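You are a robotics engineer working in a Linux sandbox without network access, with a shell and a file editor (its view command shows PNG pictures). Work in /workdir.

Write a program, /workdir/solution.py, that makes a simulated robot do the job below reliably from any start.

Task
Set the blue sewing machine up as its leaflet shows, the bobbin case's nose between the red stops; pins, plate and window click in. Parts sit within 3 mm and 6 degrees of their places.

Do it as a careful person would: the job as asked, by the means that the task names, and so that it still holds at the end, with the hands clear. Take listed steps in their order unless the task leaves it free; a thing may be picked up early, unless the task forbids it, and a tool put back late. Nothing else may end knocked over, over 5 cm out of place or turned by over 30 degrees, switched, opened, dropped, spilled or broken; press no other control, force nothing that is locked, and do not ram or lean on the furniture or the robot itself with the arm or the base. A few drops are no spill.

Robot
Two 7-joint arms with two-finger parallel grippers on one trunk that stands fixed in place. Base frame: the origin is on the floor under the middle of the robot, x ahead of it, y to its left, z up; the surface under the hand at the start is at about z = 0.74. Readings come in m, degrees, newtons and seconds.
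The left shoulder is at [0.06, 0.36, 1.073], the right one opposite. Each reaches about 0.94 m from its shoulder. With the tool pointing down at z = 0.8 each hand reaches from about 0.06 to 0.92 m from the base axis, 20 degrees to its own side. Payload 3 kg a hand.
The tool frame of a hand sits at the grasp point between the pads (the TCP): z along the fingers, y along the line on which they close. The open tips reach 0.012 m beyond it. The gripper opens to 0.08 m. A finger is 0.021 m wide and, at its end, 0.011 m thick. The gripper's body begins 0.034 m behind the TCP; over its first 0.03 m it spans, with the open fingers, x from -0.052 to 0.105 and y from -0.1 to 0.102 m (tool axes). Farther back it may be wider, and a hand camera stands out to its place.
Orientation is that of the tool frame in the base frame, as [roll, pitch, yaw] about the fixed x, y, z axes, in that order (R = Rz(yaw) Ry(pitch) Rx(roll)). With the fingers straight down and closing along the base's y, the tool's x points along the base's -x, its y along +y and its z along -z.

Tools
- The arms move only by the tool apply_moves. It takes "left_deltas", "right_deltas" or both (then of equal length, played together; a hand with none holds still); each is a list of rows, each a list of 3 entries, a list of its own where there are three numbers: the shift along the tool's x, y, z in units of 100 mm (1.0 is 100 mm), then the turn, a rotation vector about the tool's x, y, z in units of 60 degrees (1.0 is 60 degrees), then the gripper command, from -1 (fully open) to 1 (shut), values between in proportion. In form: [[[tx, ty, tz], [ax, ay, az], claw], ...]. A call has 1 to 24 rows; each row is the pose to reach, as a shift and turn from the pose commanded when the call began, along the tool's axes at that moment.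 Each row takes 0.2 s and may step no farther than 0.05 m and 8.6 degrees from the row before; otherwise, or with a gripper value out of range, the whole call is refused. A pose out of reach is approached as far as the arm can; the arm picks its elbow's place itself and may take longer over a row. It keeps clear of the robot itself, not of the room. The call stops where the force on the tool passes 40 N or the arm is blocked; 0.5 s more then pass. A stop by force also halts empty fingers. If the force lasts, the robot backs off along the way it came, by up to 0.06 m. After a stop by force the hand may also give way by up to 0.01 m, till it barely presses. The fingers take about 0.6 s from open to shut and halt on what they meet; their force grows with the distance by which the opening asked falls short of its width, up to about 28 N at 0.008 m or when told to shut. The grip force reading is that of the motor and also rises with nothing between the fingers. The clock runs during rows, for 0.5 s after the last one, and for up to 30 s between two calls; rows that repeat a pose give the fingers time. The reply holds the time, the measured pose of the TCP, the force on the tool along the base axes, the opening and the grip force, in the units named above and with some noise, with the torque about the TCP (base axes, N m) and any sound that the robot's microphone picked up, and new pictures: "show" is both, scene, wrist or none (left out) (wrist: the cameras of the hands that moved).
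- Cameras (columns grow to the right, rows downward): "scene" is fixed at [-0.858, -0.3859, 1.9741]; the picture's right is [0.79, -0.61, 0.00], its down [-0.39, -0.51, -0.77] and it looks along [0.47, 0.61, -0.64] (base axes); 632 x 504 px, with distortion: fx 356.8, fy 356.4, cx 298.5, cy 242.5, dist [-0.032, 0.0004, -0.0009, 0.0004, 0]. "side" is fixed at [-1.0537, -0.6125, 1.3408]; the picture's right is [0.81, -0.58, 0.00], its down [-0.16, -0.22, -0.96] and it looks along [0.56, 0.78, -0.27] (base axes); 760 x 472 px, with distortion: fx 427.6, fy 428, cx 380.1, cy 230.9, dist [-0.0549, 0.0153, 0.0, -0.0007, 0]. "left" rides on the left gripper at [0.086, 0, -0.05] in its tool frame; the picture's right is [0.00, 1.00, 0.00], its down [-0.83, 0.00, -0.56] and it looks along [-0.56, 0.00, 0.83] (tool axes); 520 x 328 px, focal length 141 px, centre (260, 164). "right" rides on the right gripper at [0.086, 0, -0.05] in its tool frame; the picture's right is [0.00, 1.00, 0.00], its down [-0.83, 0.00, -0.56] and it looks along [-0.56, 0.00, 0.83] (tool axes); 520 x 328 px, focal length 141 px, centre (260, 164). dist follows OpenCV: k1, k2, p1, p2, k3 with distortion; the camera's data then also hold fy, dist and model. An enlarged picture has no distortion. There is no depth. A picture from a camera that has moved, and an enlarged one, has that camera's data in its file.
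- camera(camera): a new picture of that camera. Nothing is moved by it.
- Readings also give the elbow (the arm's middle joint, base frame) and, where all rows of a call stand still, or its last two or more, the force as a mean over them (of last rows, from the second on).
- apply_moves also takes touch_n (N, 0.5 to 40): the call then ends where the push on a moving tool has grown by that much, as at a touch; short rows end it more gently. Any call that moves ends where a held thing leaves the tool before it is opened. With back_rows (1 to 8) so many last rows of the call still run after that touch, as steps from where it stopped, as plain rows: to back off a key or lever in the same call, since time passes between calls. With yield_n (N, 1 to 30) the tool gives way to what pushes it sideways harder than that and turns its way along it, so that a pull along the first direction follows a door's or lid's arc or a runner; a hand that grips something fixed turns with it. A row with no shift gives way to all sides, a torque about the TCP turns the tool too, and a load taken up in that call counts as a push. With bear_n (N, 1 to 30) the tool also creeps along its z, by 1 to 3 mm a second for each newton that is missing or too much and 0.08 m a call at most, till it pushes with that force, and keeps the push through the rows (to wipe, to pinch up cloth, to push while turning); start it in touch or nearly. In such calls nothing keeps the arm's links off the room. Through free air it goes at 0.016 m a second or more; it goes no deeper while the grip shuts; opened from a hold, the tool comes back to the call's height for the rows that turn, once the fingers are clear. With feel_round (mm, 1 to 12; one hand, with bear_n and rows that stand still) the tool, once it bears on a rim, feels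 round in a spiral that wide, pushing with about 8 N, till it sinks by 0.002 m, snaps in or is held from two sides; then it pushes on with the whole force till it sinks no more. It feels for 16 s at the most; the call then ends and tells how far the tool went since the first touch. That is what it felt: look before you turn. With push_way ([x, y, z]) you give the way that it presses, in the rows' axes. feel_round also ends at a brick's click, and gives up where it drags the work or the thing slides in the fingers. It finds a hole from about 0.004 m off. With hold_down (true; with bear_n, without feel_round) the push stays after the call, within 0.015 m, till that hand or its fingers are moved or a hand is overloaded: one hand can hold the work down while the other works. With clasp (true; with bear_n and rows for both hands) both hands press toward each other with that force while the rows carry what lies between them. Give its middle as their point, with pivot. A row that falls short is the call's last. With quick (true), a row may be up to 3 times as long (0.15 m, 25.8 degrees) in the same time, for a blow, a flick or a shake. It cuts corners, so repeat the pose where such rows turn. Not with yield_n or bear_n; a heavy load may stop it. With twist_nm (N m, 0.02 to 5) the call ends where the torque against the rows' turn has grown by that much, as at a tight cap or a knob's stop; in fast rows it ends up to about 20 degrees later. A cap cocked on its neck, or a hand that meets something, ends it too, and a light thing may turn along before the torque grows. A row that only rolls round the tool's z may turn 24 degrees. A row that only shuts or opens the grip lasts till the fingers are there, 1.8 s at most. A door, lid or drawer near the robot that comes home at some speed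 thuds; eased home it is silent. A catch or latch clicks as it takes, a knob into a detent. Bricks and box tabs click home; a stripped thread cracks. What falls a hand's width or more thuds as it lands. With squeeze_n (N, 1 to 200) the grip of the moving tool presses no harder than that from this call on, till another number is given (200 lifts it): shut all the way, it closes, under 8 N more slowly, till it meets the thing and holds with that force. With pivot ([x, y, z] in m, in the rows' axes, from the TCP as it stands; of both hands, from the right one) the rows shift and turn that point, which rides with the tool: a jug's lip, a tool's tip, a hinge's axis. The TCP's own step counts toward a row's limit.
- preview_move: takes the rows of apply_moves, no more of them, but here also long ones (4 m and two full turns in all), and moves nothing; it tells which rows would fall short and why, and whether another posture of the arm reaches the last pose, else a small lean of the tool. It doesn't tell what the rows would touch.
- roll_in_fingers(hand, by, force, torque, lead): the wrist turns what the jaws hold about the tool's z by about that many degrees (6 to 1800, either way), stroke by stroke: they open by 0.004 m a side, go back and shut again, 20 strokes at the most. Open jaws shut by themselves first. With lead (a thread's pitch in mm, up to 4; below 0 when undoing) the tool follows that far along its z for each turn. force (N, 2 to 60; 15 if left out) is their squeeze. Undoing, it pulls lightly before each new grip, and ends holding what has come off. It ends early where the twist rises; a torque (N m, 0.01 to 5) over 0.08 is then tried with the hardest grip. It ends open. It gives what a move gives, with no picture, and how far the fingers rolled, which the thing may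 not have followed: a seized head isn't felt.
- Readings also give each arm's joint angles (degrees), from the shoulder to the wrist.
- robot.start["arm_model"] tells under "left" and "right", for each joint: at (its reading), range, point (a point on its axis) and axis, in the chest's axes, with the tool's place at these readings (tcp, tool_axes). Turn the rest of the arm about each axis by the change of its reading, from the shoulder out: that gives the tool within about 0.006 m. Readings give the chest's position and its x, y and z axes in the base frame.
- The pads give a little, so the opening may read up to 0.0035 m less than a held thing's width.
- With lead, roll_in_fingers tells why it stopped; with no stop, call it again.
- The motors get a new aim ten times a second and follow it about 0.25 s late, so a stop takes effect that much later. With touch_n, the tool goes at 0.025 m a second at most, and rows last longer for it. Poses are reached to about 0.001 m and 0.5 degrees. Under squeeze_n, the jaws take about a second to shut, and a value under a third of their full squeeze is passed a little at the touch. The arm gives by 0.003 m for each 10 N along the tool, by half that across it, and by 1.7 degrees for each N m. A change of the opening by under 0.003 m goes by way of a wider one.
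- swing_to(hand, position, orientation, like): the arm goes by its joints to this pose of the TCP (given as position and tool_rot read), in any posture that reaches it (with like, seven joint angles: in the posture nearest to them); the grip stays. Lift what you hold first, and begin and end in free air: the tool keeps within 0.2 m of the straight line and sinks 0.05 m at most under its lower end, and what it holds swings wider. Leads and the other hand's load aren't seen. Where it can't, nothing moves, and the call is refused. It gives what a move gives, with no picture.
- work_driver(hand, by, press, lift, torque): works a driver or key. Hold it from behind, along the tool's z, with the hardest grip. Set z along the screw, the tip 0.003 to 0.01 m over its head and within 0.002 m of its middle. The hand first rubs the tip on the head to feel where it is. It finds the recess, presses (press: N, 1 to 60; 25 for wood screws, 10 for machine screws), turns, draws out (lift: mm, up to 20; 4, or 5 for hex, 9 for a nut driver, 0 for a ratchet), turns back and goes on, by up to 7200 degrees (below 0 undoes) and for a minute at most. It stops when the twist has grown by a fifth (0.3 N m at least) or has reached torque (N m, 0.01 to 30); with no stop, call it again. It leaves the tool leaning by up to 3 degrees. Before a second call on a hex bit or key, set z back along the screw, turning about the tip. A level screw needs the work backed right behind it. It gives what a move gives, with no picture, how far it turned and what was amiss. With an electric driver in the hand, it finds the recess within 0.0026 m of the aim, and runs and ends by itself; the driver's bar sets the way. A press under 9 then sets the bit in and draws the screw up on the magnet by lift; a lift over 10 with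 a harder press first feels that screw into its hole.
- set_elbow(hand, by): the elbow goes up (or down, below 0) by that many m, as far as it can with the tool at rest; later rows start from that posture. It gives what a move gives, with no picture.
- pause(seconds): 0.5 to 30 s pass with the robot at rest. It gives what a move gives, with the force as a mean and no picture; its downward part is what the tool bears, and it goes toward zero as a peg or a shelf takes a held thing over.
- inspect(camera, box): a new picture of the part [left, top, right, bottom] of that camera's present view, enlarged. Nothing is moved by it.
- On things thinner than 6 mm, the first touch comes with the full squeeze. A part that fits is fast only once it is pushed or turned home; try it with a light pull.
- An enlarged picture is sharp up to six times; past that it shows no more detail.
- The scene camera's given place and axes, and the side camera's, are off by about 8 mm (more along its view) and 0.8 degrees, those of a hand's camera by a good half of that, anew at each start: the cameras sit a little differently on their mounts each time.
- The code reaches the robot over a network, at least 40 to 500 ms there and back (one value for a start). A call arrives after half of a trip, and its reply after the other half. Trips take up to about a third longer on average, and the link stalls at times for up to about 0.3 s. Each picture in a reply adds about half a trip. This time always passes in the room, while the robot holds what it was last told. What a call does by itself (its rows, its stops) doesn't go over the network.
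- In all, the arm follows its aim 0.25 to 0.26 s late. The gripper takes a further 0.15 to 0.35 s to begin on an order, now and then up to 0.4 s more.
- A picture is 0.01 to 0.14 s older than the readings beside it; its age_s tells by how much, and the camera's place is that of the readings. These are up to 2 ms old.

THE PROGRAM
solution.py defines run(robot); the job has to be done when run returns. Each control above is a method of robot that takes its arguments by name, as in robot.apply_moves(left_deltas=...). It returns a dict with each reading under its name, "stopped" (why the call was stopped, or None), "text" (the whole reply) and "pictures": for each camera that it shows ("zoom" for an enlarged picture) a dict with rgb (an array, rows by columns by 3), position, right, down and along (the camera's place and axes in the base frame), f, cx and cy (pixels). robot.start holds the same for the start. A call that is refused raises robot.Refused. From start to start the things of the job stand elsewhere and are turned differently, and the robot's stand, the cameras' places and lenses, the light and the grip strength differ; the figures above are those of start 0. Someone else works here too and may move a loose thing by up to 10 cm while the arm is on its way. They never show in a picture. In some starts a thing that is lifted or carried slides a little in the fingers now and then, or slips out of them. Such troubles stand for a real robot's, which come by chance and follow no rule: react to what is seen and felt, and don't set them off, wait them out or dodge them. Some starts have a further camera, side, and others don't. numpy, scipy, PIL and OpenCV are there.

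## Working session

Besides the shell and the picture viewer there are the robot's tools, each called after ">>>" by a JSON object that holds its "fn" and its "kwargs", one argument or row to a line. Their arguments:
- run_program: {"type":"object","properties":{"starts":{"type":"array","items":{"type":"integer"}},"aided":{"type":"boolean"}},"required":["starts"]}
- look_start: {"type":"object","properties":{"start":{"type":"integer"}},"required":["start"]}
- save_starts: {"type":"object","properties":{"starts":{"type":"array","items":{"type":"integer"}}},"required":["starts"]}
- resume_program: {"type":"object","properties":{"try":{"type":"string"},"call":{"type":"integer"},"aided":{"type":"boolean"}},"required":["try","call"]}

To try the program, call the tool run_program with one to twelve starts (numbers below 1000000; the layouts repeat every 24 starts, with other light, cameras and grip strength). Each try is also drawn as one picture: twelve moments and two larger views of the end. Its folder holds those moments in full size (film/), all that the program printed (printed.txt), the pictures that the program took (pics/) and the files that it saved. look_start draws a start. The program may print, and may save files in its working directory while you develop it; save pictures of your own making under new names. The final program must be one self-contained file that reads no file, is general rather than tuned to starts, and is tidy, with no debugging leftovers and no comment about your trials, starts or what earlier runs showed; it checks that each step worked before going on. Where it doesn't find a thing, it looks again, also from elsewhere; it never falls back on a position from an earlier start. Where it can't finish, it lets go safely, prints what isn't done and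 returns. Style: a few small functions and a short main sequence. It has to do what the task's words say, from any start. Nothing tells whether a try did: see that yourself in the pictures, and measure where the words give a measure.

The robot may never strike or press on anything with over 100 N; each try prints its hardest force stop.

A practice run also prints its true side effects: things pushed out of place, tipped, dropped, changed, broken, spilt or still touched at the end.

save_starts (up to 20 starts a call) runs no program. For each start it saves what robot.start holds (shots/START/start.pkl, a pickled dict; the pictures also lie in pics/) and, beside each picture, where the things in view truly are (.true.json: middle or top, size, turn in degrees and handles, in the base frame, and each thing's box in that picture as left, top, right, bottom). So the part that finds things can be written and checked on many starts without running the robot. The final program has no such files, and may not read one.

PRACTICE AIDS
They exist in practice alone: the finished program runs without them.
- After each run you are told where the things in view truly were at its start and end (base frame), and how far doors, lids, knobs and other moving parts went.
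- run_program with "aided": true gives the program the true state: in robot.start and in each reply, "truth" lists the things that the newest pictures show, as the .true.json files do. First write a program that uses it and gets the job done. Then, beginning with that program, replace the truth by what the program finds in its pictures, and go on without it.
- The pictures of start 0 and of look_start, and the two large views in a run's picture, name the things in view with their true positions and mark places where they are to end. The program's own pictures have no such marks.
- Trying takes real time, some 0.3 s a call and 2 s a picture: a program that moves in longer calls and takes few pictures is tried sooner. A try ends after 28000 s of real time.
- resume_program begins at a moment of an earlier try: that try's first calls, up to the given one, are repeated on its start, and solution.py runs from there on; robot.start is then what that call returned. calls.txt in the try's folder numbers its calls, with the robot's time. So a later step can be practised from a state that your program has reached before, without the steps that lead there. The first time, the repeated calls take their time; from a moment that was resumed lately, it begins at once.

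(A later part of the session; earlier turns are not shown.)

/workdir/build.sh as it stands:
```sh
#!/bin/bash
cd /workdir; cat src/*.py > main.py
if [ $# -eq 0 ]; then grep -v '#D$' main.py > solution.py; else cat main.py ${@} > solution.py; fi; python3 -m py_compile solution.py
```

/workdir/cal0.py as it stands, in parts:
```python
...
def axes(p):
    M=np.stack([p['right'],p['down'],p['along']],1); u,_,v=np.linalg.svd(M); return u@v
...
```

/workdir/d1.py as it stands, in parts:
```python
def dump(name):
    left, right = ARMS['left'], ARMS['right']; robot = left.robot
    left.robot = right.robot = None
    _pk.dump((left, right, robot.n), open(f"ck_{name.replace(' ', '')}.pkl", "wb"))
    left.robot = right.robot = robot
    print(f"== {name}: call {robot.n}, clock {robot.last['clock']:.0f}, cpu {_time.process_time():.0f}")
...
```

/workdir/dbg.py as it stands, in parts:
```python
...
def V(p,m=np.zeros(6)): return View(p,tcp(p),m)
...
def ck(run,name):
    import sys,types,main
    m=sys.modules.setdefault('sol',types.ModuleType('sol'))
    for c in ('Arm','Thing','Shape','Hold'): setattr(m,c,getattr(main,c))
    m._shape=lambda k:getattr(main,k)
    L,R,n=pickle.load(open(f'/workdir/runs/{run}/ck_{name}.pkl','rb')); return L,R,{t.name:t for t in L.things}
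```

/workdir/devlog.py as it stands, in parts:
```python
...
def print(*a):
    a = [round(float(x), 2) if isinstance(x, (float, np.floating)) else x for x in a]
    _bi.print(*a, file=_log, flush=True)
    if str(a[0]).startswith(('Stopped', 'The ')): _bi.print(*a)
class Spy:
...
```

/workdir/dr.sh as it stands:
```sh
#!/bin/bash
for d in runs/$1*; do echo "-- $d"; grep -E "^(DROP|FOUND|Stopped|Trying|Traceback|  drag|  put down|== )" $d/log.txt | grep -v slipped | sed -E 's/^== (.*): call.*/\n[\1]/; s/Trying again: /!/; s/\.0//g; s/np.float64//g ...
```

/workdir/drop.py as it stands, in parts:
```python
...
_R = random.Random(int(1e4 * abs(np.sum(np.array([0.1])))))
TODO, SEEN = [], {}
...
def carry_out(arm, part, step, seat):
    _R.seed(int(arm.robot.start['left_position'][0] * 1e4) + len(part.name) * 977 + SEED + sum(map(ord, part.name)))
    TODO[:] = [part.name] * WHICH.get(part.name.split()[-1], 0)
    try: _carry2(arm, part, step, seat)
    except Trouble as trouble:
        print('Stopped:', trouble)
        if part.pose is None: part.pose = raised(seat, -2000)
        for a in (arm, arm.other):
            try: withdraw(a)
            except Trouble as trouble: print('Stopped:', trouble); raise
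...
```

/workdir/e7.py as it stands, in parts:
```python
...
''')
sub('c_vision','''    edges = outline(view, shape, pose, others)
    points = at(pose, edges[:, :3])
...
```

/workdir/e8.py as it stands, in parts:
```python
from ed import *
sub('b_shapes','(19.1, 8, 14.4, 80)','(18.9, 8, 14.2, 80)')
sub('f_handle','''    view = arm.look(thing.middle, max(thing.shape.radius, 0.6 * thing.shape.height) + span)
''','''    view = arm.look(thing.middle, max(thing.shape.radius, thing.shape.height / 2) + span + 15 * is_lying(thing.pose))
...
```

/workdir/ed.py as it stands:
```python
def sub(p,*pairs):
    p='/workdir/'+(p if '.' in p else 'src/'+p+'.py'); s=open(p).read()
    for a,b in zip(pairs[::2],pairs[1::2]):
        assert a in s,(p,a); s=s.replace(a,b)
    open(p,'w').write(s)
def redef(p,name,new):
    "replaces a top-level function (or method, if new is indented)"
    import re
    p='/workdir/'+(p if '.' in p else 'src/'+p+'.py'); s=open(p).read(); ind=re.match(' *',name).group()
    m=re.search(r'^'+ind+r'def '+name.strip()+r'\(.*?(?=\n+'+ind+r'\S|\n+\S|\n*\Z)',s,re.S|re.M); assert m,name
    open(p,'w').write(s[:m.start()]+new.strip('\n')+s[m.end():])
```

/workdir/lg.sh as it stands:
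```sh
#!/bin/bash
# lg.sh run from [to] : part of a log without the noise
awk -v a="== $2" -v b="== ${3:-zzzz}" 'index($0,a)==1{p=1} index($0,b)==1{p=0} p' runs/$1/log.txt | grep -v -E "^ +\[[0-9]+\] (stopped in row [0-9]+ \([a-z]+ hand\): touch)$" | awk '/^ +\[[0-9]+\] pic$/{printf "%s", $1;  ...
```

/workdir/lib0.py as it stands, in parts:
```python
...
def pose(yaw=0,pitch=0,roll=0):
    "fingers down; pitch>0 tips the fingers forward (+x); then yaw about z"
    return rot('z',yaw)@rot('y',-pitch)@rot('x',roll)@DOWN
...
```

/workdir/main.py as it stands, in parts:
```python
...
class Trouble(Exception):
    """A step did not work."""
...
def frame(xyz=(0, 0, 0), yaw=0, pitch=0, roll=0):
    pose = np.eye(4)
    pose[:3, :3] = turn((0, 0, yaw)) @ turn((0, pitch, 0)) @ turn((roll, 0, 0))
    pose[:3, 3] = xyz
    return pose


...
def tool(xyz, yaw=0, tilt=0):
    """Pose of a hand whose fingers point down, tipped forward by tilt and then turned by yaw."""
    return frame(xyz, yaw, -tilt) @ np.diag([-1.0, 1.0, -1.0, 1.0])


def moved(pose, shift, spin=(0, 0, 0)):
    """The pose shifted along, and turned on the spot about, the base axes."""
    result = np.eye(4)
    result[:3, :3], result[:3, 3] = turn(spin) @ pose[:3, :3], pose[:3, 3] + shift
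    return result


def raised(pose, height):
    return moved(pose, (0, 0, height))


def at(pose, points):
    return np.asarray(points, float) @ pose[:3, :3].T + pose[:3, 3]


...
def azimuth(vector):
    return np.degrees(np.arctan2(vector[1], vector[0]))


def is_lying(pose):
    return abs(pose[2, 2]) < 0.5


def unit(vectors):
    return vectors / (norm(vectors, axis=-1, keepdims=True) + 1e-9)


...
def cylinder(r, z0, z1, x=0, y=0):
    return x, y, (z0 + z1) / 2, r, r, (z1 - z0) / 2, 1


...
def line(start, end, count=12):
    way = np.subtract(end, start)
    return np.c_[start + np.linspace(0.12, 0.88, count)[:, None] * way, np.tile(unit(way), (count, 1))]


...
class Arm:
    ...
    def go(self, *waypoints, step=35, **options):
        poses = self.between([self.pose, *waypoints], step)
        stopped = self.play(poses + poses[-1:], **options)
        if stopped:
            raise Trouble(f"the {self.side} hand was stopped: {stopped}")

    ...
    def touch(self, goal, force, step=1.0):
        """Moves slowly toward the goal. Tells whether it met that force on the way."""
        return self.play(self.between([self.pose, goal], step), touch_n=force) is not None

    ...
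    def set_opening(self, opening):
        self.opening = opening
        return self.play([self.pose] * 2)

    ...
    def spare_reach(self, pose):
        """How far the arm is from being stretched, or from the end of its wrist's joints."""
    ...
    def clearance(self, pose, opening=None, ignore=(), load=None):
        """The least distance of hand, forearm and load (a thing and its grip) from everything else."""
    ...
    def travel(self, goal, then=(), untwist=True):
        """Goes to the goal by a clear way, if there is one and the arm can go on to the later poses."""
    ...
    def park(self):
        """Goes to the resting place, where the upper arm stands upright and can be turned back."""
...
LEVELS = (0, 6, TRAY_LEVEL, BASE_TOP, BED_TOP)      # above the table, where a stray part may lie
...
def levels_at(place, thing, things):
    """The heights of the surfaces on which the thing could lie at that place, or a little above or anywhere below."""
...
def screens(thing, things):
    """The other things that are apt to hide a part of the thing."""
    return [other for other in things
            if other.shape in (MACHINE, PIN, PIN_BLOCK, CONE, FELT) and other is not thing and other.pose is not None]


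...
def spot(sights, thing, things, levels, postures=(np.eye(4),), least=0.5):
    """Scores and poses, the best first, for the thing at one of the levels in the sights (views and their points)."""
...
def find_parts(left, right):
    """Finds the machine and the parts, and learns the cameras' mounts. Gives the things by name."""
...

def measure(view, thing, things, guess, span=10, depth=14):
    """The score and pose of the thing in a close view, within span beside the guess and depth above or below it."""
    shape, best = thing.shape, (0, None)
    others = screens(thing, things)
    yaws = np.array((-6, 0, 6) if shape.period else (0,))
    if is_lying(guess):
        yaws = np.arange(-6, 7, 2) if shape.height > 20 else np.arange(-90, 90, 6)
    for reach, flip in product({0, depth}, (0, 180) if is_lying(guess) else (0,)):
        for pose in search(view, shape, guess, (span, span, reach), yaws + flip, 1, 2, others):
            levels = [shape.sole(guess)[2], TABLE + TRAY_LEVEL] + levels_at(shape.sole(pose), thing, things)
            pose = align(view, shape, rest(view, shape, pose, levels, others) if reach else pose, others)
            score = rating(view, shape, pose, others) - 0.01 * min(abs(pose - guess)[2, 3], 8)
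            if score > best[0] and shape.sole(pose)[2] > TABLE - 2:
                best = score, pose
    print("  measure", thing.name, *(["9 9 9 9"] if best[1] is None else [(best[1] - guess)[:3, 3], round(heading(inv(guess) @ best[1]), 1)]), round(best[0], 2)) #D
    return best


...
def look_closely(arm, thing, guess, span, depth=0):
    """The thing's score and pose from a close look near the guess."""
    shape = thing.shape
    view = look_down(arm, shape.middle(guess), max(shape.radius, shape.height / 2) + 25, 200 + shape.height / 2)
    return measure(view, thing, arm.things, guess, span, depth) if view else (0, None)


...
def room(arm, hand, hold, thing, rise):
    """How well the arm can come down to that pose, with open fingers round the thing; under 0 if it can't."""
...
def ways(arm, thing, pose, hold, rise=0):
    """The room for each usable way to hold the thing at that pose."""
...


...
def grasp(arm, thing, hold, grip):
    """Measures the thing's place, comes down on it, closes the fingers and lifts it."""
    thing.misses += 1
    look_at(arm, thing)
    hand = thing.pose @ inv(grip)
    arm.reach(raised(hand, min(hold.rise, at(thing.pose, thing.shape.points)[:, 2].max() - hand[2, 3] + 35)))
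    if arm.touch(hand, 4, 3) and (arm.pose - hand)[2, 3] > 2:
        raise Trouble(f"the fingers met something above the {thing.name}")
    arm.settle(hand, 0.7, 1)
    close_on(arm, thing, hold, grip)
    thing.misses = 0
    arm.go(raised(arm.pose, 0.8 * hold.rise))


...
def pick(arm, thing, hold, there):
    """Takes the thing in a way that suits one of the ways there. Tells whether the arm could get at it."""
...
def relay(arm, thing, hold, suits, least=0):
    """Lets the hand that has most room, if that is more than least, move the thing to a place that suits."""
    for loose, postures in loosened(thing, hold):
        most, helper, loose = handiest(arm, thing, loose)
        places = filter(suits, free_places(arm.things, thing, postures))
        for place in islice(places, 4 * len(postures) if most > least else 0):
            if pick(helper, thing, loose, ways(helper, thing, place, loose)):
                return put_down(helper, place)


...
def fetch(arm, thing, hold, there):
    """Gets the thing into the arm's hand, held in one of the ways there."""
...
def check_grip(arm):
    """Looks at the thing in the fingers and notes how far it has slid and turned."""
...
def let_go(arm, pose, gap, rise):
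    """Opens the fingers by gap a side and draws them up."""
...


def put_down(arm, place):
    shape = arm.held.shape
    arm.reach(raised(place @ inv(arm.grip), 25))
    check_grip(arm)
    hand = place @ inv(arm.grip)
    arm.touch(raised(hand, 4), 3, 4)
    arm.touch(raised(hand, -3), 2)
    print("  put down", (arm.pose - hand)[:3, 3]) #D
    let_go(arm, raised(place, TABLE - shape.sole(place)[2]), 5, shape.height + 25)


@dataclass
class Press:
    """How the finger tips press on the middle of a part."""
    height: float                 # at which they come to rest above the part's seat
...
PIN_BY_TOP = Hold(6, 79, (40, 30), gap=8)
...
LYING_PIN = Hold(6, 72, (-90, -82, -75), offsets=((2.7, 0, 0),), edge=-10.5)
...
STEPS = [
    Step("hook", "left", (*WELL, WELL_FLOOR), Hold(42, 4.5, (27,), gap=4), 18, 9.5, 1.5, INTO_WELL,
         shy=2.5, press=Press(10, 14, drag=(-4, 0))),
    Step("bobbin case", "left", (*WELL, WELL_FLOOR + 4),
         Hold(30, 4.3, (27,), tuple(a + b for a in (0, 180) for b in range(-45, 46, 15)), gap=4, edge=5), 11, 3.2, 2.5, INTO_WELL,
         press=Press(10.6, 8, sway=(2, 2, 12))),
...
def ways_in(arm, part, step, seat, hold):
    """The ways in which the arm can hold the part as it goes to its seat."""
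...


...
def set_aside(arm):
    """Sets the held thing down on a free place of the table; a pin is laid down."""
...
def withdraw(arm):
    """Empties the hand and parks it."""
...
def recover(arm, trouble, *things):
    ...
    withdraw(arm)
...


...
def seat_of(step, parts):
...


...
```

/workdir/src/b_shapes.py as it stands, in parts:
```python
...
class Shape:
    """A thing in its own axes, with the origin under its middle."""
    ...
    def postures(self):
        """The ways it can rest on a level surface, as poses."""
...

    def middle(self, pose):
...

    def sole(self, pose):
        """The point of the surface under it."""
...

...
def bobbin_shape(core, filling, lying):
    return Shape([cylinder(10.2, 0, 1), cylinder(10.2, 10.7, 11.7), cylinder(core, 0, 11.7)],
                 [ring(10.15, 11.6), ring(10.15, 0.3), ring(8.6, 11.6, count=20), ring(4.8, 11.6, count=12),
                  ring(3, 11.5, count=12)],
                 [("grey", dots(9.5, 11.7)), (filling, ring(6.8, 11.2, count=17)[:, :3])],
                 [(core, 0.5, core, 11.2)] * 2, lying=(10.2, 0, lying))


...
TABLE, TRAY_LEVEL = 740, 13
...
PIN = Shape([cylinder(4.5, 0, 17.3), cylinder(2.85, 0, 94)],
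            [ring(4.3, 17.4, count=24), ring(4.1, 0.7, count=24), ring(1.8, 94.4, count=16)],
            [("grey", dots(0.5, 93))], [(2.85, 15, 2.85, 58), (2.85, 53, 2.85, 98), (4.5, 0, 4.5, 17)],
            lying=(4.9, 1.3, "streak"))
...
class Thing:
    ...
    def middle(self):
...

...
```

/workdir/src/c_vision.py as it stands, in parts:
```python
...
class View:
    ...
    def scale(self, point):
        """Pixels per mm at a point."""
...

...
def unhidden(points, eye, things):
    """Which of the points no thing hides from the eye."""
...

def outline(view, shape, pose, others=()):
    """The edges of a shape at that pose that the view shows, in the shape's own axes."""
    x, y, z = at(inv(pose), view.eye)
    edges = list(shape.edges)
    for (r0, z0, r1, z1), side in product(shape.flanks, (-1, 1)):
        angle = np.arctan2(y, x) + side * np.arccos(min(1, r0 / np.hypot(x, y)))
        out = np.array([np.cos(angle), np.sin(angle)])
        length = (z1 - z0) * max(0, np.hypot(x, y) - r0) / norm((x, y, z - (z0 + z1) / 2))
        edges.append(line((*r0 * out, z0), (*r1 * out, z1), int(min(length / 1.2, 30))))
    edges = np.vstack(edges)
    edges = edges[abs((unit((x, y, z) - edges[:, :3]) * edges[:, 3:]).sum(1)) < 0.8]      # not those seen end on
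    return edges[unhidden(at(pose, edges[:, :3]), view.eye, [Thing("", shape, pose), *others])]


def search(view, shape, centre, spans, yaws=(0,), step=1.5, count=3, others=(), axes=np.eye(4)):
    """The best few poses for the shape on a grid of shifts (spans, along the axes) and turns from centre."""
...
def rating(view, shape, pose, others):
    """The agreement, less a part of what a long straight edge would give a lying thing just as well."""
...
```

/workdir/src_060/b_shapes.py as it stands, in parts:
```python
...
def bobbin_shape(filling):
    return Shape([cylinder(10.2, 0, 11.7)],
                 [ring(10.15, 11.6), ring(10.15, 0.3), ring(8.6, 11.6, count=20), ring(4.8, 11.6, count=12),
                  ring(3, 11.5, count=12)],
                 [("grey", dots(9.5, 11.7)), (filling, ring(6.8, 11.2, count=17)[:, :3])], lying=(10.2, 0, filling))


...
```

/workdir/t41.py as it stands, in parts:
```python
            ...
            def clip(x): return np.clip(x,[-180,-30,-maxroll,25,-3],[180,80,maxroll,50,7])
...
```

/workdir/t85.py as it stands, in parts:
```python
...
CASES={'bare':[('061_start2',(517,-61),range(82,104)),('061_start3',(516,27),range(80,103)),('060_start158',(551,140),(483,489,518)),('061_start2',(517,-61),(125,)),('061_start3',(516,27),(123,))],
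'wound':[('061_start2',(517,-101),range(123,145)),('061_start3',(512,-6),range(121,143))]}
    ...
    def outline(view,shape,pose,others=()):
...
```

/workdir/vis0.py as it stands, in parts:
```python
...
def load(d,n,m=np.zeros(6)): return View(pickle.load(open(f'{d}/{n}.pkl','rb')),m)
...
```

```bash
cd /workdir && cat > e1.py <<'E'
from ed import *
sub('b_shapes','Shape([cylinder(10.2, 0, 1), cylinder(10.2, 10.7, 11.7), cylinder(core, 0, 11.7)],','Shape([cylinder(10.2, 0, 11.7)],')
redef('c_vision','outline','''def outline(view, shape, pose, others=()):
    """The edges of a shape at that pose that the view shows, in the shape's own axes."""
    x, y, z = at(inv(pose), view.eye)
    rims, walls = np.vstack(shape.edges), []
    rims = rims[abs((unit((x, y, z) - rims[:, :3]) * rims[:, 3:]).sum(1)) < 0.8]      # not where they are seen end on
    for (r0, z0, r1, z1), side in product(shape.flanks, (-1, 1)):
        angle = np.arctan2(y, x) + side * np.arccos(min(1, r0 / np.hypot(x, y)))
        out = np.array([np.cos(angle), np.sin(angle)])
        length = (z1 - z0) * max(0, np.hypot(x, y) - r0) / norm((x, y, z - (z0 + z1) / 2))
        walls.append(line((*r0 * out, z0), (*r1 * out, z1), int(min(length / 1.2, 30))))
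    edges = np.vstack([rims, *walls])
    points, is_open = at(pose, edges[:, :3]), (np.arange(len(edges)) >= len(rims)) & is_lying(pose)
    return edges[(is_open | unhidden(points, view.eye, [Thing("", shape, pose)])) & unhidden(points, view.eye, others)]
''')
E
python3 e1.py && ./build.sh devlog.py d1.py && cat > t86.py <<'E'
from t85 import *
main.print=lambda *a:None
if __name__=='__main__':
  for key,name in (('bare','bare bobbin'),('wound','wound bobbin')):
    for run,c,ns in CASES[key]:
        for n in ns:
            try: p=load(run,n)
            except FileNotFoundError: continue
            if 'mount' not in p or p['held']: continue
            v=V(p,p['mount']); L,R,T=ck(run,'end'); th=T[name]
            for t in L.things: t.pose=p['things'].get(t.name)
            th.pose=None
            if v.scale(np.r_[c,750])<2:
                ax=v.eye+v.pose[:3,2]*(TABLE-v.eye[2])/v.pose[2,2]; pt=(np.r_[c,TABLE]+(20,20,0))
                g=spot([(v,pt)],th,L.things,LEVELS,th.shape.postures,0.3)[:4]
                print(run,n,'spot',' '.join(f"{s:.2f}/{norm(th.shape.middle(q)[:2]-c):.0f}{'L'*int(is_lying(q))}" for s,q in g))
            else:
                s,q=measure(v,th,L.things,frame((c[0]+4,c[1]-3,TABLE),40)@th.shape.postures[1],10,14)
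                print(run,n,'   measure',round(s,2),th.shape.middle(q)-(*c,750.2),round(azimuth(q[:3,2])%180))
E
time OMP_NUM_THREADS=1 python3 t86.py
```

```text
061_start2 84 spot 0.59/1L 0.54/189
061_start2 87    measure 0.64 [0.57 0.81 0.  ] 33
061_start2 90    measure 0.62 [-0.89  0.9   6.02] 32
061_start2 95 spot 0.57/1L 0.49/114L 0.37/6 0.31/132L
061_start2 98    measure 0.58 [0.34 0.08 0.  ] 31
061_start2 101    measure 0.63 [0.32 0.13 0.  ] 31
061_start3 82 spot 0.53/1L 0.49/98L 0.36/7
061_start3 85    measure 0.63 [0.51 0.71 0.  ] 30
061_start3 88    measure 0.74 [1.29 0.36 0.  ] 28
061_start3 93 spot 0.56/1L 0.43/109L
061_start3 96    measure 0.57 [-0.05 -0.05  0.  ] 29
061_start3 99    measure 0.64 [ 0.32 -0.01  0.  ] 29
060_start158 483 spot 0.58/6L 0.45/16L 0.30/6
060_start158 489 spot 0.30/1L 0.30/6
060_start158 518 spot 0.53/10L 0.42/1L 0.30/3
061_start2 125 spot 0.61/1L 0.32/6
061_start3 123 spot 0.51/1L 0.35/113L
061_start2 125 spot 0.70/0L 0.32/5L
061_start2 128    measure 0.79 [-0.24  0.09  0.  ] 40
061_start2 131    measure 0.88 [0.26 0.   0.  ] 40
061_start2 136 spot 0.56/0L 0.35/8L 0.30/2
061_start2 139    measure 0.79 [-0.71 -0.2   0.  ] 39
061_start2 142    measure 0.74 [-0.47 -0.29  0.  ] 39
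061_start3 123 spot 0.62/1L
061_start3 126    measure 0.9 [0.73 0.76 0.  ] 40
061_start3 129    measure 0.86 [0.62 0.58 0.  ] 40
061_start3 134 spot 0.57/1L 0.34/2 0.32/5L
061_start3 137    measure 0.73 [ 0.38 -0.24  0.  ] 39
061_start3 140    measure 0.75 [-0.11 -0.48  0.  ] 38
real	0m57.539s
user	0m57.400s
sys	0m0.116s
```

```bash
cd /workdir && cat > e1.py <<'E'
from ed import *
sub('e_find','''            score = rating(view, shape, pose, others) - 0.01 * min(abs(pose - guess)[2, 3], 8)
''','''            floats = abs(np.subtract(levels, shape.sole(pose)[2])).min() > 1
            score = rating(view, shape, pose, others) - 0.01 * min(abs(pose - guess)[2, 3], 8) - 0.06 * floats
''')
E
python3 e1.py; cat > lay.py <<'E'
def tumble(arm, thing, hold, tilt=-63):
    hold = replace(hold, tilts=(27,), offsets=((0, 0, 0),))
    here = ways(arm, thing, thing.pose, hold)
    if not pick(arm, thing, hold, here): raise Trouble('no pick for the tumble')
    for _ in range(3000):
        hand = tool(at(arm.things[0].pose, (_R.uniform(-160, 140), _R.uniform(-60, 600), 0)), _R.uniform(-200, 110), tilt)
        for z in (28, 34, 45, 60, 100):
            h = raised(hand, z)
            if arm.spare_reach(h) > 5 and arm.clearance(h) > 0.5 and at(inv(arm.things[0].pose), thing.shape.middle(h @ arm.grip))[0] > -150: break
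        else: continue
        p = thing.shape.middle(h @ arm.grip)
        if p[2] - max(levels_at(p, thing, arm.things)) < 45 and arm.travel(raised(h, 25), [h]):
            arm.touch(h, 2, 3); arm.set_opening(arm.width + 8); arm.held = None
            arm.go(raised(arm.pose, 50)); print('DROP', thing.name, at(inv(arm.things[0].pose), thing.middle).round())
            thing.pose = frame(thing.middle + (_R.uniform(-40, 40), _R.uniform(-40, 40), 30))
            SEEN.clear(); arm.robot.camera(camera='scene')
            return
def run(robot):
    robot = Spy(robot); things = []
    arms = {side: Arm(robot, side, things) for side in ("left", "right")}
    left, right = arms['left'], arms['right']; left.other, right.other = right, left
    parts = find_parts(left, right)
    _R.seed(int(robot.start['left_position'][0] * 1e4) + SEED)
    for i, name in enumerate(LAYS):
        part = parts[name]; step = next(s for s in STEPS if s.name == name); arm = arms[step.side]; seat = seat_of(step, parts) if not step.inside else parts['machine'].pose @ frame(step.seat)
        if part.pose is None or is_lying(part.pose): continue
        try:
            tumble(left, part, PIN_BY_TOP if part.shape is PIN else step.hold)
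        except Trouble as t:
            print('Stopped tumble', t)
            try: recover(left, t, part)
            except Trouble: pass
            continue
        dump(f'{i}{name}')
        try:
            recover(arm, 'test slipped', part)
            for _ in range(7):
                try:
                    hold = LYING_PIN if part.shape is PIN else step.hold
                    fetch(arm, part, hold, ways_in(arm, part, step, seat, hold)); print('Trying: GOT IT'); set_aside(arm); arm.park(); break
                except Trouble as t: recover(arm, t, part)
            else: print('Stopped: attempts')
        except Trouble as t:
            print('Stopped:', t); withdraw(left); withdraw(right)
    dump('end')
LAYS = ['bare bobbin', 'wound bobbin', 'spool', 'cone'] * 2
SEED = 1
E
./build.sh devlog.py d1.py drop.py lay.py; python3 -c "import solution" && rm -f log.txt
```

```text
(no output)
```

>>> {"fn": "run_program", "kwargs": {
  "starts": [8,10],
  "aided": true
}}

```text
start 8: the program ran to its end; ended at 1295 s after 635 calls; force stops 0; side effects: none; picture: runs/062_start8/film.png
truly, at the start (base frame, m): rotary hook middle [0.573, 0.082, 0.746], turned -89.0 degrees; bobbin case middle [0.636, 0.161, 0.746], turned -41.0 degrees; wound bobbin middle [0.581, 0.16, 0.746], turned -74.0 degrees; bare bobbin middle [0.634, 0.288, 0.746], turned -54.0 degrees; flat-bed attachment middle [0.814, 0.394, 0.766], turned 84.0 degrees; spool felt middle [0.712, 0.23, 0.755], turned -90.0 degrees; spool felt middle [0.712, 0.16, 0.755], turned -90.0 degrees; sewing cone middle [0.533, 0.275, 0.788], turned 151.0 degrees; thread spool middle [0.634, 0.101, 0.768], turned 110.0 degrees; spool holder middle [0.517, -0.007, 0.746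], turned -5.0 degrees; hook plate middle [0.713, 0.365, 0.755], turned -90.0 degrees; bobbin window middle [0.713, 0.285, 0.758], turned -90.0 degrees; spool pin middle [0.815, 0.204, 0.793], turned -99.0 degrees; spool pin middle [0.806, 0.15, 0.793], turned -99.0 degrees; blue sewing machine handwheel middle [0.708, -0.324, 0.925], turned to 0.0 degrees (shut 0.0, open 360.0); blue sewing machine stitch dial middle [0.665, -0.262, 0.875], turned to 0.0 degrees (shut 0.0, open 240.0)
truly, at the end (base frame, m): 
truly, parts that move: blue sewing machine handwheel turns from 0 (shut) to 360 (open) degrees: 0 at the start, 0 to 0 on the way, 0 at the end; blue sewing machine stitch dial turns from 0 (shut) to 240 (open) degrees: 0 at the start, 0 to 0 on the way, 0 at the end
Stopped: attempts

start 10: the program ran to its end; ended at 1208 s after 630 calls; force stops 0; side effects: none; picture: runs/062_start10/film.png
truly, at the start (base frame, m): rotary hook middle [0.63, 0.395, 0.746], turned 60.0 degrees; bobbin case middle [0.612, 0.065, 0.746], turned 84.0 degrees; wound bobbin middle [0.627, 0.118, 0.746], turned 71.0 degrees; bare bobbin middle [0.642, 0.248, 0.746], turned -30.0 degrees; flat-bed attachment middle [0.804, 0.403, 0.766], turned 87.0 degrees; spool felt middle [0.728, 0.26, 0.755], turned -90.0 degrees; spool felt middle [0.728, 0.19, 0.755], turned -90.0 degrees; sewing cone middle [0.646, 0.466, 0.788], turned -165.0 degrees; thread spool middle [0.567, 0.141, 0.768], turned -77.0 degrees; spool holder middle [0.55, 0.349, 0.746], turned -154.0 degrees; hook plate middle [0.727, 0.395, 0.755], turned -90.0 degrees; bobbin window middle [0.727, 0.315, 0.758], turned -90.0 degrees; spool pin middle [0.842, 0.187, 0.793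], turned -97.0 degrees; spool pin middle [0.835, 0.132, 0.793], turned -97.0 degrees; blue sewing machine stitch dial middle [0.715, -0.262, 0.875], turned to 0.0 degrees (shut 0.0, open 240.0); blue sewing machine middle [0.708, -0.15, 0.869], turned -90.0 degrees
truly, at the end (base frame, m): 
truly, parts that move: blue sewing machine stitch dial turns from 0 (shut) to 240 (open) degrees: 0 at the start, 0 to 0 on the way, 0 at the end; blue sewing machine handwheel turns from 0 (shut) to 360 (open) degrees: 0 at the start, 0 to 0 on the way, 0 at the end
Stopped tumble no pick for the tumble
Stopped tumble the left hand was stopped: stopped in row 3 (left hand): the force on the tool changed by as much as was asked; the commanded pose now lies on the row's line, as far along as the tool got
```

```bash
cd /workdir; ./dr.sh 062; grep -h leant runs/062*/log.txt | cut -c1-200
```

```text
-- runs/062_start10
DROP[-77. 165. 34.] 
[0bare bobbin] F([-72,179,6],0) T[([-73,180,6],0)] !the fingers met something above F([-72,179,6],0) T[([-73,180,6],0)] !noget F([-72,179,6],0) T[([-73,180,6],0)] DRAGr[43.3 25. 0. ] F([-31,203,6],0) T[([-32,203,6],0)] Trying: GOT IT PUT DROP[-85. -53. 97.] 
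[1wound bobbin] F([-82,-46,82],90) T[([-83,-45,81],90)] PUT !the fingers met something above F([-69,289,10],90) T[([-70,289,9],90)] !the fingers met something above F([-69,289,10],90) T[([-70,289,9],90)] PUT DRAGl[21.65 12.5 0. ] F([-63,293,10],90) T[([-64,294,9],90)] PUT Trying: GOT IT PUT DROP[-142. 311. 28.] 
[2spool] F([-146,311,14],90) T[([-146,310,13],90)] PUT Trying: GOT IT PUT DROP[ 21. 397. 35.] 
[3cone] F([20,397,33],94) T[([20,397,33],94)] PUT Trying: GOT IT PUT Stopped tumble no pick for the tumble !no pick for F([-30,210,6],0) T[([-31,210,6],0)] DROP[-63. 487. 26.] 
[5wound bobbin] F([-71,471,6],0) T[([-71,471,6],180)] Trying: GOT IT PUT DROP[-140. 469. 34.] 
[6spool] F([-145,468,14],90) T[] !the fingers met something above F([-145,468,14],90) T[] !the fingers met something above F([-145,469,14],90) T[] DRAGr[ 21.65 -12.5 0. ] F([-131,461,14],90) T[] PUT Trying: GOT IT PUT Stopped tumble the left hand was stopped: stopped in row 3 (left hand): the force on the tool changed by as much as was asked; the commanded pose now lies on the row's line,as far along as the tool got !the left hand was stopped: stopped in row 3 (left hand): the force on the tool changed by as much as was asked; the commanded pose now lies on the row's line,as far along as the tool got. PUT F([11,250,48],0) T[] 
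-- runs/062_start8
DROP[-118. 161. 45.] 
[0bare bobbin] F([-107,142,6],0) T[([-107,142,6],180)] !the fingers met something above F([-107,142,6],0) T[([-107,142,6],180)] !the fingers met something above F([-108,142,6],0) T[([-107,142,6],180)] DRAGr[-25. 43.3 0. ] F([-131,183,6],0) T[([-107,142,6],180)] Trying: GOT IT PUT DROP[-58. 526. 42.] 
[1wound bobbin] F([-19,566,6],0) T[] Trying: GOT IT PUT DROP[-58. 514. 36.] 
[2spool] F([-56,507,14],90) T[] PUT PUT Trying: GOT IT PUT DROP[-135. 358. 30.] 
[3cone] F([-138,360,16],94) T[] PUT Trying: GOT IT PUT DROP[ 55. 500. 46.] 
[4bare bobbin] F([54,518,19],0) T[([58,518,16],31)] !noget F([54,518,19],0) T[([58,518,16],31)] DRAGl[-69.28 40. 0. ] F([42,525,12],0) T[([43,525,12],0)] !noget F([43,525,12],0) T[([43,525,12],0)] !noget F([43,525,12],0) T[([43,525,12],0)] !noget F([43,525,12],0) T[([43,525,12],0)] !noget F([43,525,12],0) T[([43,525,12],0)] !noget F([43,525,12],0) T[([43,525,12],0)] !noget F([43,525,12],0) T[([43,525,12],0)] Stopped: attempts DROP[-139. 337. 25.] 
[5wound bobbin] F([-139,338,10],90) T[([-139,337,9],90)] PUT Trying: GOT IT PUT DROP[ 61. 510. 58.] 
[6spool] F([57,510,33],90) T[([58,510,31],90)] PUT Trying: GOT IT PUT DROP[-103. 429. 27.] 
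   [262] the right wrist leant on something, up to 18 N
   [263] the right wrist leant on something, up to 18 N
   [264] the right wrist leant on something, up to 16 N
```

```bash
cd /workdir && W=200 ./lg.sh 062_start10 1wound 2spool | cut -c1-180 | head -60; W=200 ./lg.sh 062_start10 6spool end | head -30; grep -l leant runs/062*/log.txt
```

```text
== 1wound bobbin: call 171, clock 326, cpu 113
Trying again: test slipped.
  swing left 1 [35.9, -10.6, -40.9, 117.0, -7.3, 71.1, -2.2]
[178]spot wound bobbin 0.68[-83. -46.  82.]L 0.54[-84. -49.  82.]L
[181]  measure wound bobbin [0.89 0.42 0.  ] -0.0 0.75
FOUND wound bobbin ([-82.0, -46.0, 82.0], 90) TRUE [([-83.0, -45.0, 81.0], 90)]
  right way (0, 90, (3, 0, 0)) 7.2 (0, 90, (3, 0, 0)) 9.4
[184]  measure wound bobbin [-0.39  0.15  0.  ] 0.0 0.77
  width 17.8
[193]  held 17.8 agree 0.55 0.55 shift 0 [0. 0. 0.] [ 0.  0. -0.]
  put down [ 0.31 -0.85 -0.1 ]
  left way (180, -60, (3, 0, 0)) 2.9 (210, -60, (3, 0, 0)) 2.6
[203]  measure wound bobbin [11.48 -0.71  0.  ] 60.0 0.71
Trying again: the fingers met something above the wound bobbin.
  swing left 1 [47.8, -13.3, -51.3, 117.0, -11.1, 71.8, 0.8]
[215]spot wound bobbin 0.54[-69. 289.  10.]L
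[218]  measure wound bobbin [0.47 0.15 0.  ] -0.0 0.83
FOUND wound bobbin ([-69.0, 289.0, 10.0], 90) TRUE [([-70.0, 289.0, 9.0], 90)]
  left way (180, -60, (3, 0, 0)) 3.6 (210, -60, (3, 0, 0)) 2.6
[222]  measure wound bobbin [ 9.96 -0.05  0.  ] 60.0 0.71
Trying again: the fingers met something above the wound bobbin.
[233]spot wound bobbin 0.58[-71. 289.  10.]L 0.40[-69. 285.  10.]L
[236]  measure wound bobbin [ 1.87 -0.39  0.  ] 0.0 0.84
FOUND wound bobbin ([-69.0, 289.0, 10.0], 90) TRUE [([-70.0, 289.0, 9.0], 90)]
  left way (0, 0, (0, 0, 0)) 12.0 (0, 0, (0, 0, 0)) 12.0
[239]  measure spool [-5.69 -0.28  0.  ] 0.0 0.97
  width 27.0
[248]  held 27.0 agree 0.7 0.8 shift 0 [-0.42 -0.18  0.3 ] [ 0.    0.37 -0.  ]
  put down [-0.02  0.4   0.6 ]
  drag left [21.65 12.5   0.  ] (60, 10, (0, 0, 0)) 12.0 12.0
[260]spot wound bobbin 0.63[-63. 293.  10.]L 0.43[-62. 292.   6.] 0.43[ 20. 451.  28.]L
[263]  measure wound bobbin [-0.12 -0.09  0.  ] 0.0 0.81
FOUND wound bobbin ([-63.0, 293.0, 10.0], 90) TRUE [([-64.0, 294.0, 9.0], 90)]
  left way (180, -60, (3, 0, 0)) 8.6 (15, -60, (3, 0, 0)) 2.6
[267]  measure wound bobbin [11.85  0.22  0.  ] 30.0 0.74
  width 17.8
[277]  held 17.8 agree 0.74 0.87 shift 0 [ 0.75 -0.01  0.1 ] [ 0.44 -1.62  0.  ]
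  put down [ 1.8   0.08 -1.85]
  left way (45, 27, (0, 0, 0)) 12.0 (0, 27, (0, 0, 0)) 12
[284]  measure wound bobbin [-4.12  1.07  0.  ] 0.0 0.89
  width 18.8
Trying: GOT IT
[295]  held 18.8 agree 0.57 0.57 shift 0 [0. 0. 0.] [-0. -0. -0.]
  put down [ 0.83 -0.13 -0.2 ]
  left way (0, 27, (0, 0, 0)) 12.0 (0, 27, (0, 0, 0)) 12.0
[304]  measure spool [0.42 0.66 0.  ] -0.0 0.96
  width 27.1
DROP spool [-142.  311.   28.]
[316]
== 6spool: call 500, clock 905, cpu 229
Trying again: test slipped.
  swing left 1 [-56.1, -11.5, 45.0, 117.5, 8.9, 70.9, -14.6]
[506]spot spool 0.92[-146.  469.   14.]L 0.57[-155.  464.   14.]L 0.55[-136.  474.   14.]L
[509]  measure spool [ 0.47 -0.47  0.  ] -0.0 0.9
FOUND spool ([-145.0, 468.0, 14.0], 90) TRUE []
  left way (15, 90, (3, 0, 0)) 5.5 (15, 90, (3, 0, 0)) 8.9
[512]  measure spool [50.93 26.28  0.  ] -0.0 0.91
Trying again: the fingers met something above the spool.
  swing left 1 [-61.4, -13.1, 49.5, 117.3, 10.3, 71.4, -16.1]
[523]spot spool 0.88[-146.  469.   14.]L 0.48[-157.  463.   14.]L 0.45[-133.  475.   14.]L
[526]  measure spool [ 0.09 -0.57  0.  ] -0.0 0.9
FOUND spool ([-145.0, 468.0, 14.0], 90) TRUE []
  left way (15, 90, (3, 0, 0)) 5.5 (15, 90, (3, 0, 0)) 8.9
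[529]  measure spool [50.79 26.19  0.  ] -0.0 0.91
Trying again: the fingers met something above the spool.
  swing left 1 [-61.4, -13.2, 49.5, 117.5, 10.7, 71.4, -16.1]
[540]spot spool 0.88[-146.  469.   14.]L 0.48[-157.  463.   14.]L 0.43[-133.  475.   14.]L
[543]  measure spool [ 0.3  -0.11  0.  ] 0.0 0.91
FOUND spool ([-145.0, 469.0, 14.0], 90) TRUE []
  drag right [ 21.65 -12.5    0.  ] (225, -43, (0, 0, 0)) 8.4 8.38
[557]spot spool 0.80[-128.  462.   14.]L 0.59[-125.  464.   14.]L
[560]  measure spool [-2.63 -1.49  0.  ] 0.0 0.89
FOUND spool ([-131.0, 461.0, 14.0], 90) TRUE []
  left way (180, -60, (3, 0, 0)) 3.5 (75, -60, (3, 0, 0)) 10.7
[563]  measure spool [51.02 26.9   0.  ] 150.0 0.82
  width 26.3
[573]  held 26.3 agree 0.92 0.92 shift 0 [0. 0. 0.] [-0.  0.  0.]
  put down [-0.07  0.07 -1.07]
  swing left 1 [-104.9, 31.1, 109.9, 115.8, -29.8, 77.6, 14.9]
runs/062_start8/log.txt
```

```bash
cd /workdir && W=230 ./lg.sh 062_start8 2spool 3cone | head -40; W=200 ./lg.sh 062_start8 0bare 1wound | head -40
```

```text
== 2spool: call 217, clock 420, cpu 134
Trying again: test slipped.
[225]spot spool 0.78[-55. 509.  14.]L 0.48[-62. 498.  14.]L 0.47[ 30. 449.  34.]
[228]  measure spool [25.52 47.36  0.  ] -0.0 0.85
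FOUND spool ([-56.0, 507.0, 14.0], 90) TRUE []
  left way (0, 90, (3, 0, 0)) 12.0 (0, 90, (3, 0, 0)) 12.0
[231]  measure spool [-24.8  -47.92   0.  ] 0.0 0.9
  width 25.6
[241]  held 25.6 agree 0.63 0.63 shift 0 [0. 0. 0.] [ 0. -0. -0.]
  put down [ 0.62  0.23 -0.2 ]
  right way (180, -60, (3, 0, 0)) 1.4 (120, -60, (3, 0, 0)) 2.8
[251]  measure spool [0.8  0.45 0.  ] -0.0 0.79
  width 25.9
[260]  held 25.9 agree 0.76 0.93 shift 0 [-1.99  2.96  0.49] [3.65 2.09 0.03]
   [262] the right wrist leant on something, up to 18 N
  put down [1.72 1.56 2.46]
   [263] the right wrist leant on something, up to 18 N
   [264] the right wrist leant on something, up to 16 N
  right way (105, -35, (0, 0, 0)) 10.0 (90, -35, (0, 0, 0)) 12.0
[267]  measure spool [ 7.02 -3.33  0.  ] -0.0 0.92
  width 28.1
Trying: GOT IT
[279]  held 28.1 agree 0.87 0.87 shift 0 [0. 0. 0.] [ 0.  0. -0.]
  put down [-0.64 -0.74 -0.1 ]
  swing right 1 [46.4, -12.7, -49.6, 116.6, -10.4, 72.1, 0.5]
  left way (15, 27, (0, 0, 0)) 12.0 (15, 27, (0, 0, 0)) 12.0
[289]  measure cone [-0.44  0.27  0.  ] 0.0 0.96
  width 27.6
DROP cone [-135.  358.   30.]
[301]
== 0bare bobbin: call 76, clock 108, cpu 26
Trying again: test slipped.
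[82]spot bare bobbin 0.69[-108.  142.    6.] 0.53[-107.  138.   10.]L 0.42[-107.  147.   10.]L
[85]  measure bare bobbin [ 0.39 -0.26  0.  ] 0.0 0.85
FOUND bare bobbin ([-107.0, 142.0, 6.0], 0) TRUE [([-107.0, 142.0, 6.0], 180)]
  right way (172, np.float64(-53.90518337301746), (np.float64(1.4349475528289568), np.float64(0.0), np.float64(0.0))) 2.4 (172, np.float64(-53.90518337301746), (np.float64(1.4349475528289568), np.floa
[89]  measure bare bobbin [-0.36  0.16  0.  ] 0.0 0.86
Trying again: the fingers met something above the bare bobbin.
[99]spot bare bobbin 0.71[-108.  142.    6.] 0.43[-38. 151.  82.]L
[102]  measure bare bobbin [ 0.65 -0.15  0.  ] 0.0 0.84
FOUND bare bobbin ([-107.0, 142.0, 6.0], 0) TRUE [([-107.0, 142.0, 6.0], 180)]
  left way (185, np.float64(-53.25625005457452), (np.float64(1.4006065036421576), np.float64(0.0), np.float64(0.0))) 2.2 (200, np.float64(-53.25625005457452), (np.float64(1.4006065036421576), np.float
[108]  measure bare bobbin [-0.74 -0.18  0.  ] -0.0 0.9
Trying again: the fingers met something above the bare bobbin.
[118]spot bare bobbin 0.65[-108.  142.    6.] 0.55[-106.  138.   10.]L 0.44[-27. 161.  28.]L
[121]  measure bare bobbin [0.01 0.33 0.  ] 0.0 0.85
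FOUND bare bobbin ([-108.0, 142.0, 6.0], 0) TRUE [([-107.0, 142.0, 6.0], 180)]
  drag right [-25.   43.3   0. ] (165, -55, (0, 0, 0)) 1.2 5.65
[133]spot bare bobbin 0.74[-131.  182.    6.] 0.53[-134.  179.   10.]L
[136]  measure bare bobbin [-0.08  0.24  0.  ] 0.0 0.84
FOUND bare bobbin ([-131.0, 183.0, 6.0], 0) TRUE [([-107.0, 142.0, 6.0], 180)]
  right way (120, -45, (0, 0, 0)) 8.7 (75, -45, (0, 0, 0)) 10.8
[141]  measure bare bobbin [-0.39  0.21  0.  ] -0.0 0.88
  width 17.9
Trying: GOT IT
[152]  held 17.9 agree 0.52 0.69 shift 0 [-0.   -0.22 -0.33] [ 0.19 -0.05  0.  ]
  put down [ 0.14  0.21 -0.12]
  left way (315, 27, (0, 0, 0)) 6.9 (315, 27, (0, 0, 0)) 6.9
[161]  measure wound bobbin [0.48 0.05 0.  ] 0.0 0.86
  width 18.1
DROP wound bobbin [-58. 526.  42.]
[172]
```

```bash
cd /workdir && cat > e1.py <<'E'
from ed import *
sub('e_find','''def measure(view, thing, things, guess, span=10, depth=14):
    """The score and pose of the thing in a close view, within span beside the guess and depth above or below it."""
    shape, best = thing.shape, (0, None)
    others = screens(thing, things)
    yaws = np.array((-6, 0, 6) if shape.period else (0,))
    if is_lying(guess):
        yaws = np.arange(-6, 7, 2) if shape.height > 20 else np.arange(-90, 90, 6)
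    for reach, flip in product({0, depth}, (0, 180) if is_lying(guess) else (0,)):
        for pose in search(view, shape, guess, (span, span, reach), yaws + flip, 1, 2, others):
''','''def measure(view, thing, things, guess, span, depth, turns=(0,)):
    """The score and pose of the thing in a close view, within span beside the guess and depth above or below it."""
    shape, others, best = thing.shape, screens(thing, things), (0, None)
    yaws = np.arange(-6, 7, 2) if is_lying(guess) else np.array((-6, 0, 6) if shape.period else (0,))
    for reach, some in product({0, depth}, np.array_split(turns, min(len(turns), 2))):
        for pose in search(view, shape, guess, (span, span, reach), np.add.outer(some, yaws).flat, 1, 2, others):
''')
sub('e_find','''    return measure(view, thing, arm.things, guess, span, depth) if view else (0, None)
''','''    turns = range(0, 360, 180 if shape.height > 20 else 15) if is_lying(guess) else (0,)
    return measure(view, thing, arm.things, guess, span, depth, turns) if view else (0, None)
''')
sub('f_handle','''    hand = thing.pose @ inv(grip)
    arm.reach(raised(hand, min(hold.rise''','''    hand = thing.pose @ inv(grip)
    if arm.clearance(hand, arm.opening, [thing]) < -1.5:
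        raise Trouble(f"the {thing.name} lies otherwise than it seemed")
    arm.reach(raised(hand, min(hold.rise''')
redef('f_handle','put_down','''def put_down(arm, place):
    """Sets the held thing down. If it has turned in the fingers, the hand makes up for that where there is room."""
    shape, planned = arm.held.shape, place @ inv(arm.grip)
    arm.reach(raised(planned, 25))
    check_grip(arm)
    hand = place @ inv(arm.grip)
    if arm.clearance(hand) < 4:
        hand = moved(planned, shape.middle(place) - shape.middle(planned @ arm.grip))
    depth = np.clip(arm.clearance(hand) - 1, -8, 3)
    arm.touch(raised(hand, 7 - depth), 3, 4)
    arm.touch(raised(hand, -depth), 2)
    print("  put down", (arm.pose - hand)[:3, 3]) #D
    let_go(arm, raised(place, TABLE - shape.sole(place)[2]), 5, shape.height + 25)
''')
E
python3 e1.py; ./build.sh devlog.py d1.py; time OMP_NUM_THREADS=1 python3 t86.py | grep measure | head -6; OMP_NUM_THREADS=1 python3 t72.py 060
```

```text
061_start2 87    measure 0.64 [0.57 0.81 0.  ] 33
061_start2 90    measure 0.6 [0.67 0.52 0.  ] 31
061_start2 98    measure 0.59 [0.34 0.09 0.  ] 32
061_start2 101    measure 0.63 [0.31 0.12 0.  ] 31
061_start3 85    measure 0.63 [0.51 0.71 0.  ] 30
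061_start3 88    measure 0.7 [1.29 0.42 0.  ] 29
060_start145 L1
060_start146 L2 | wound bobbin e0 0.00/0.00
060_start150 L6
060_start158 L14
real	0m42.489s
user	0m42.089s
sys	0m0.196s
```

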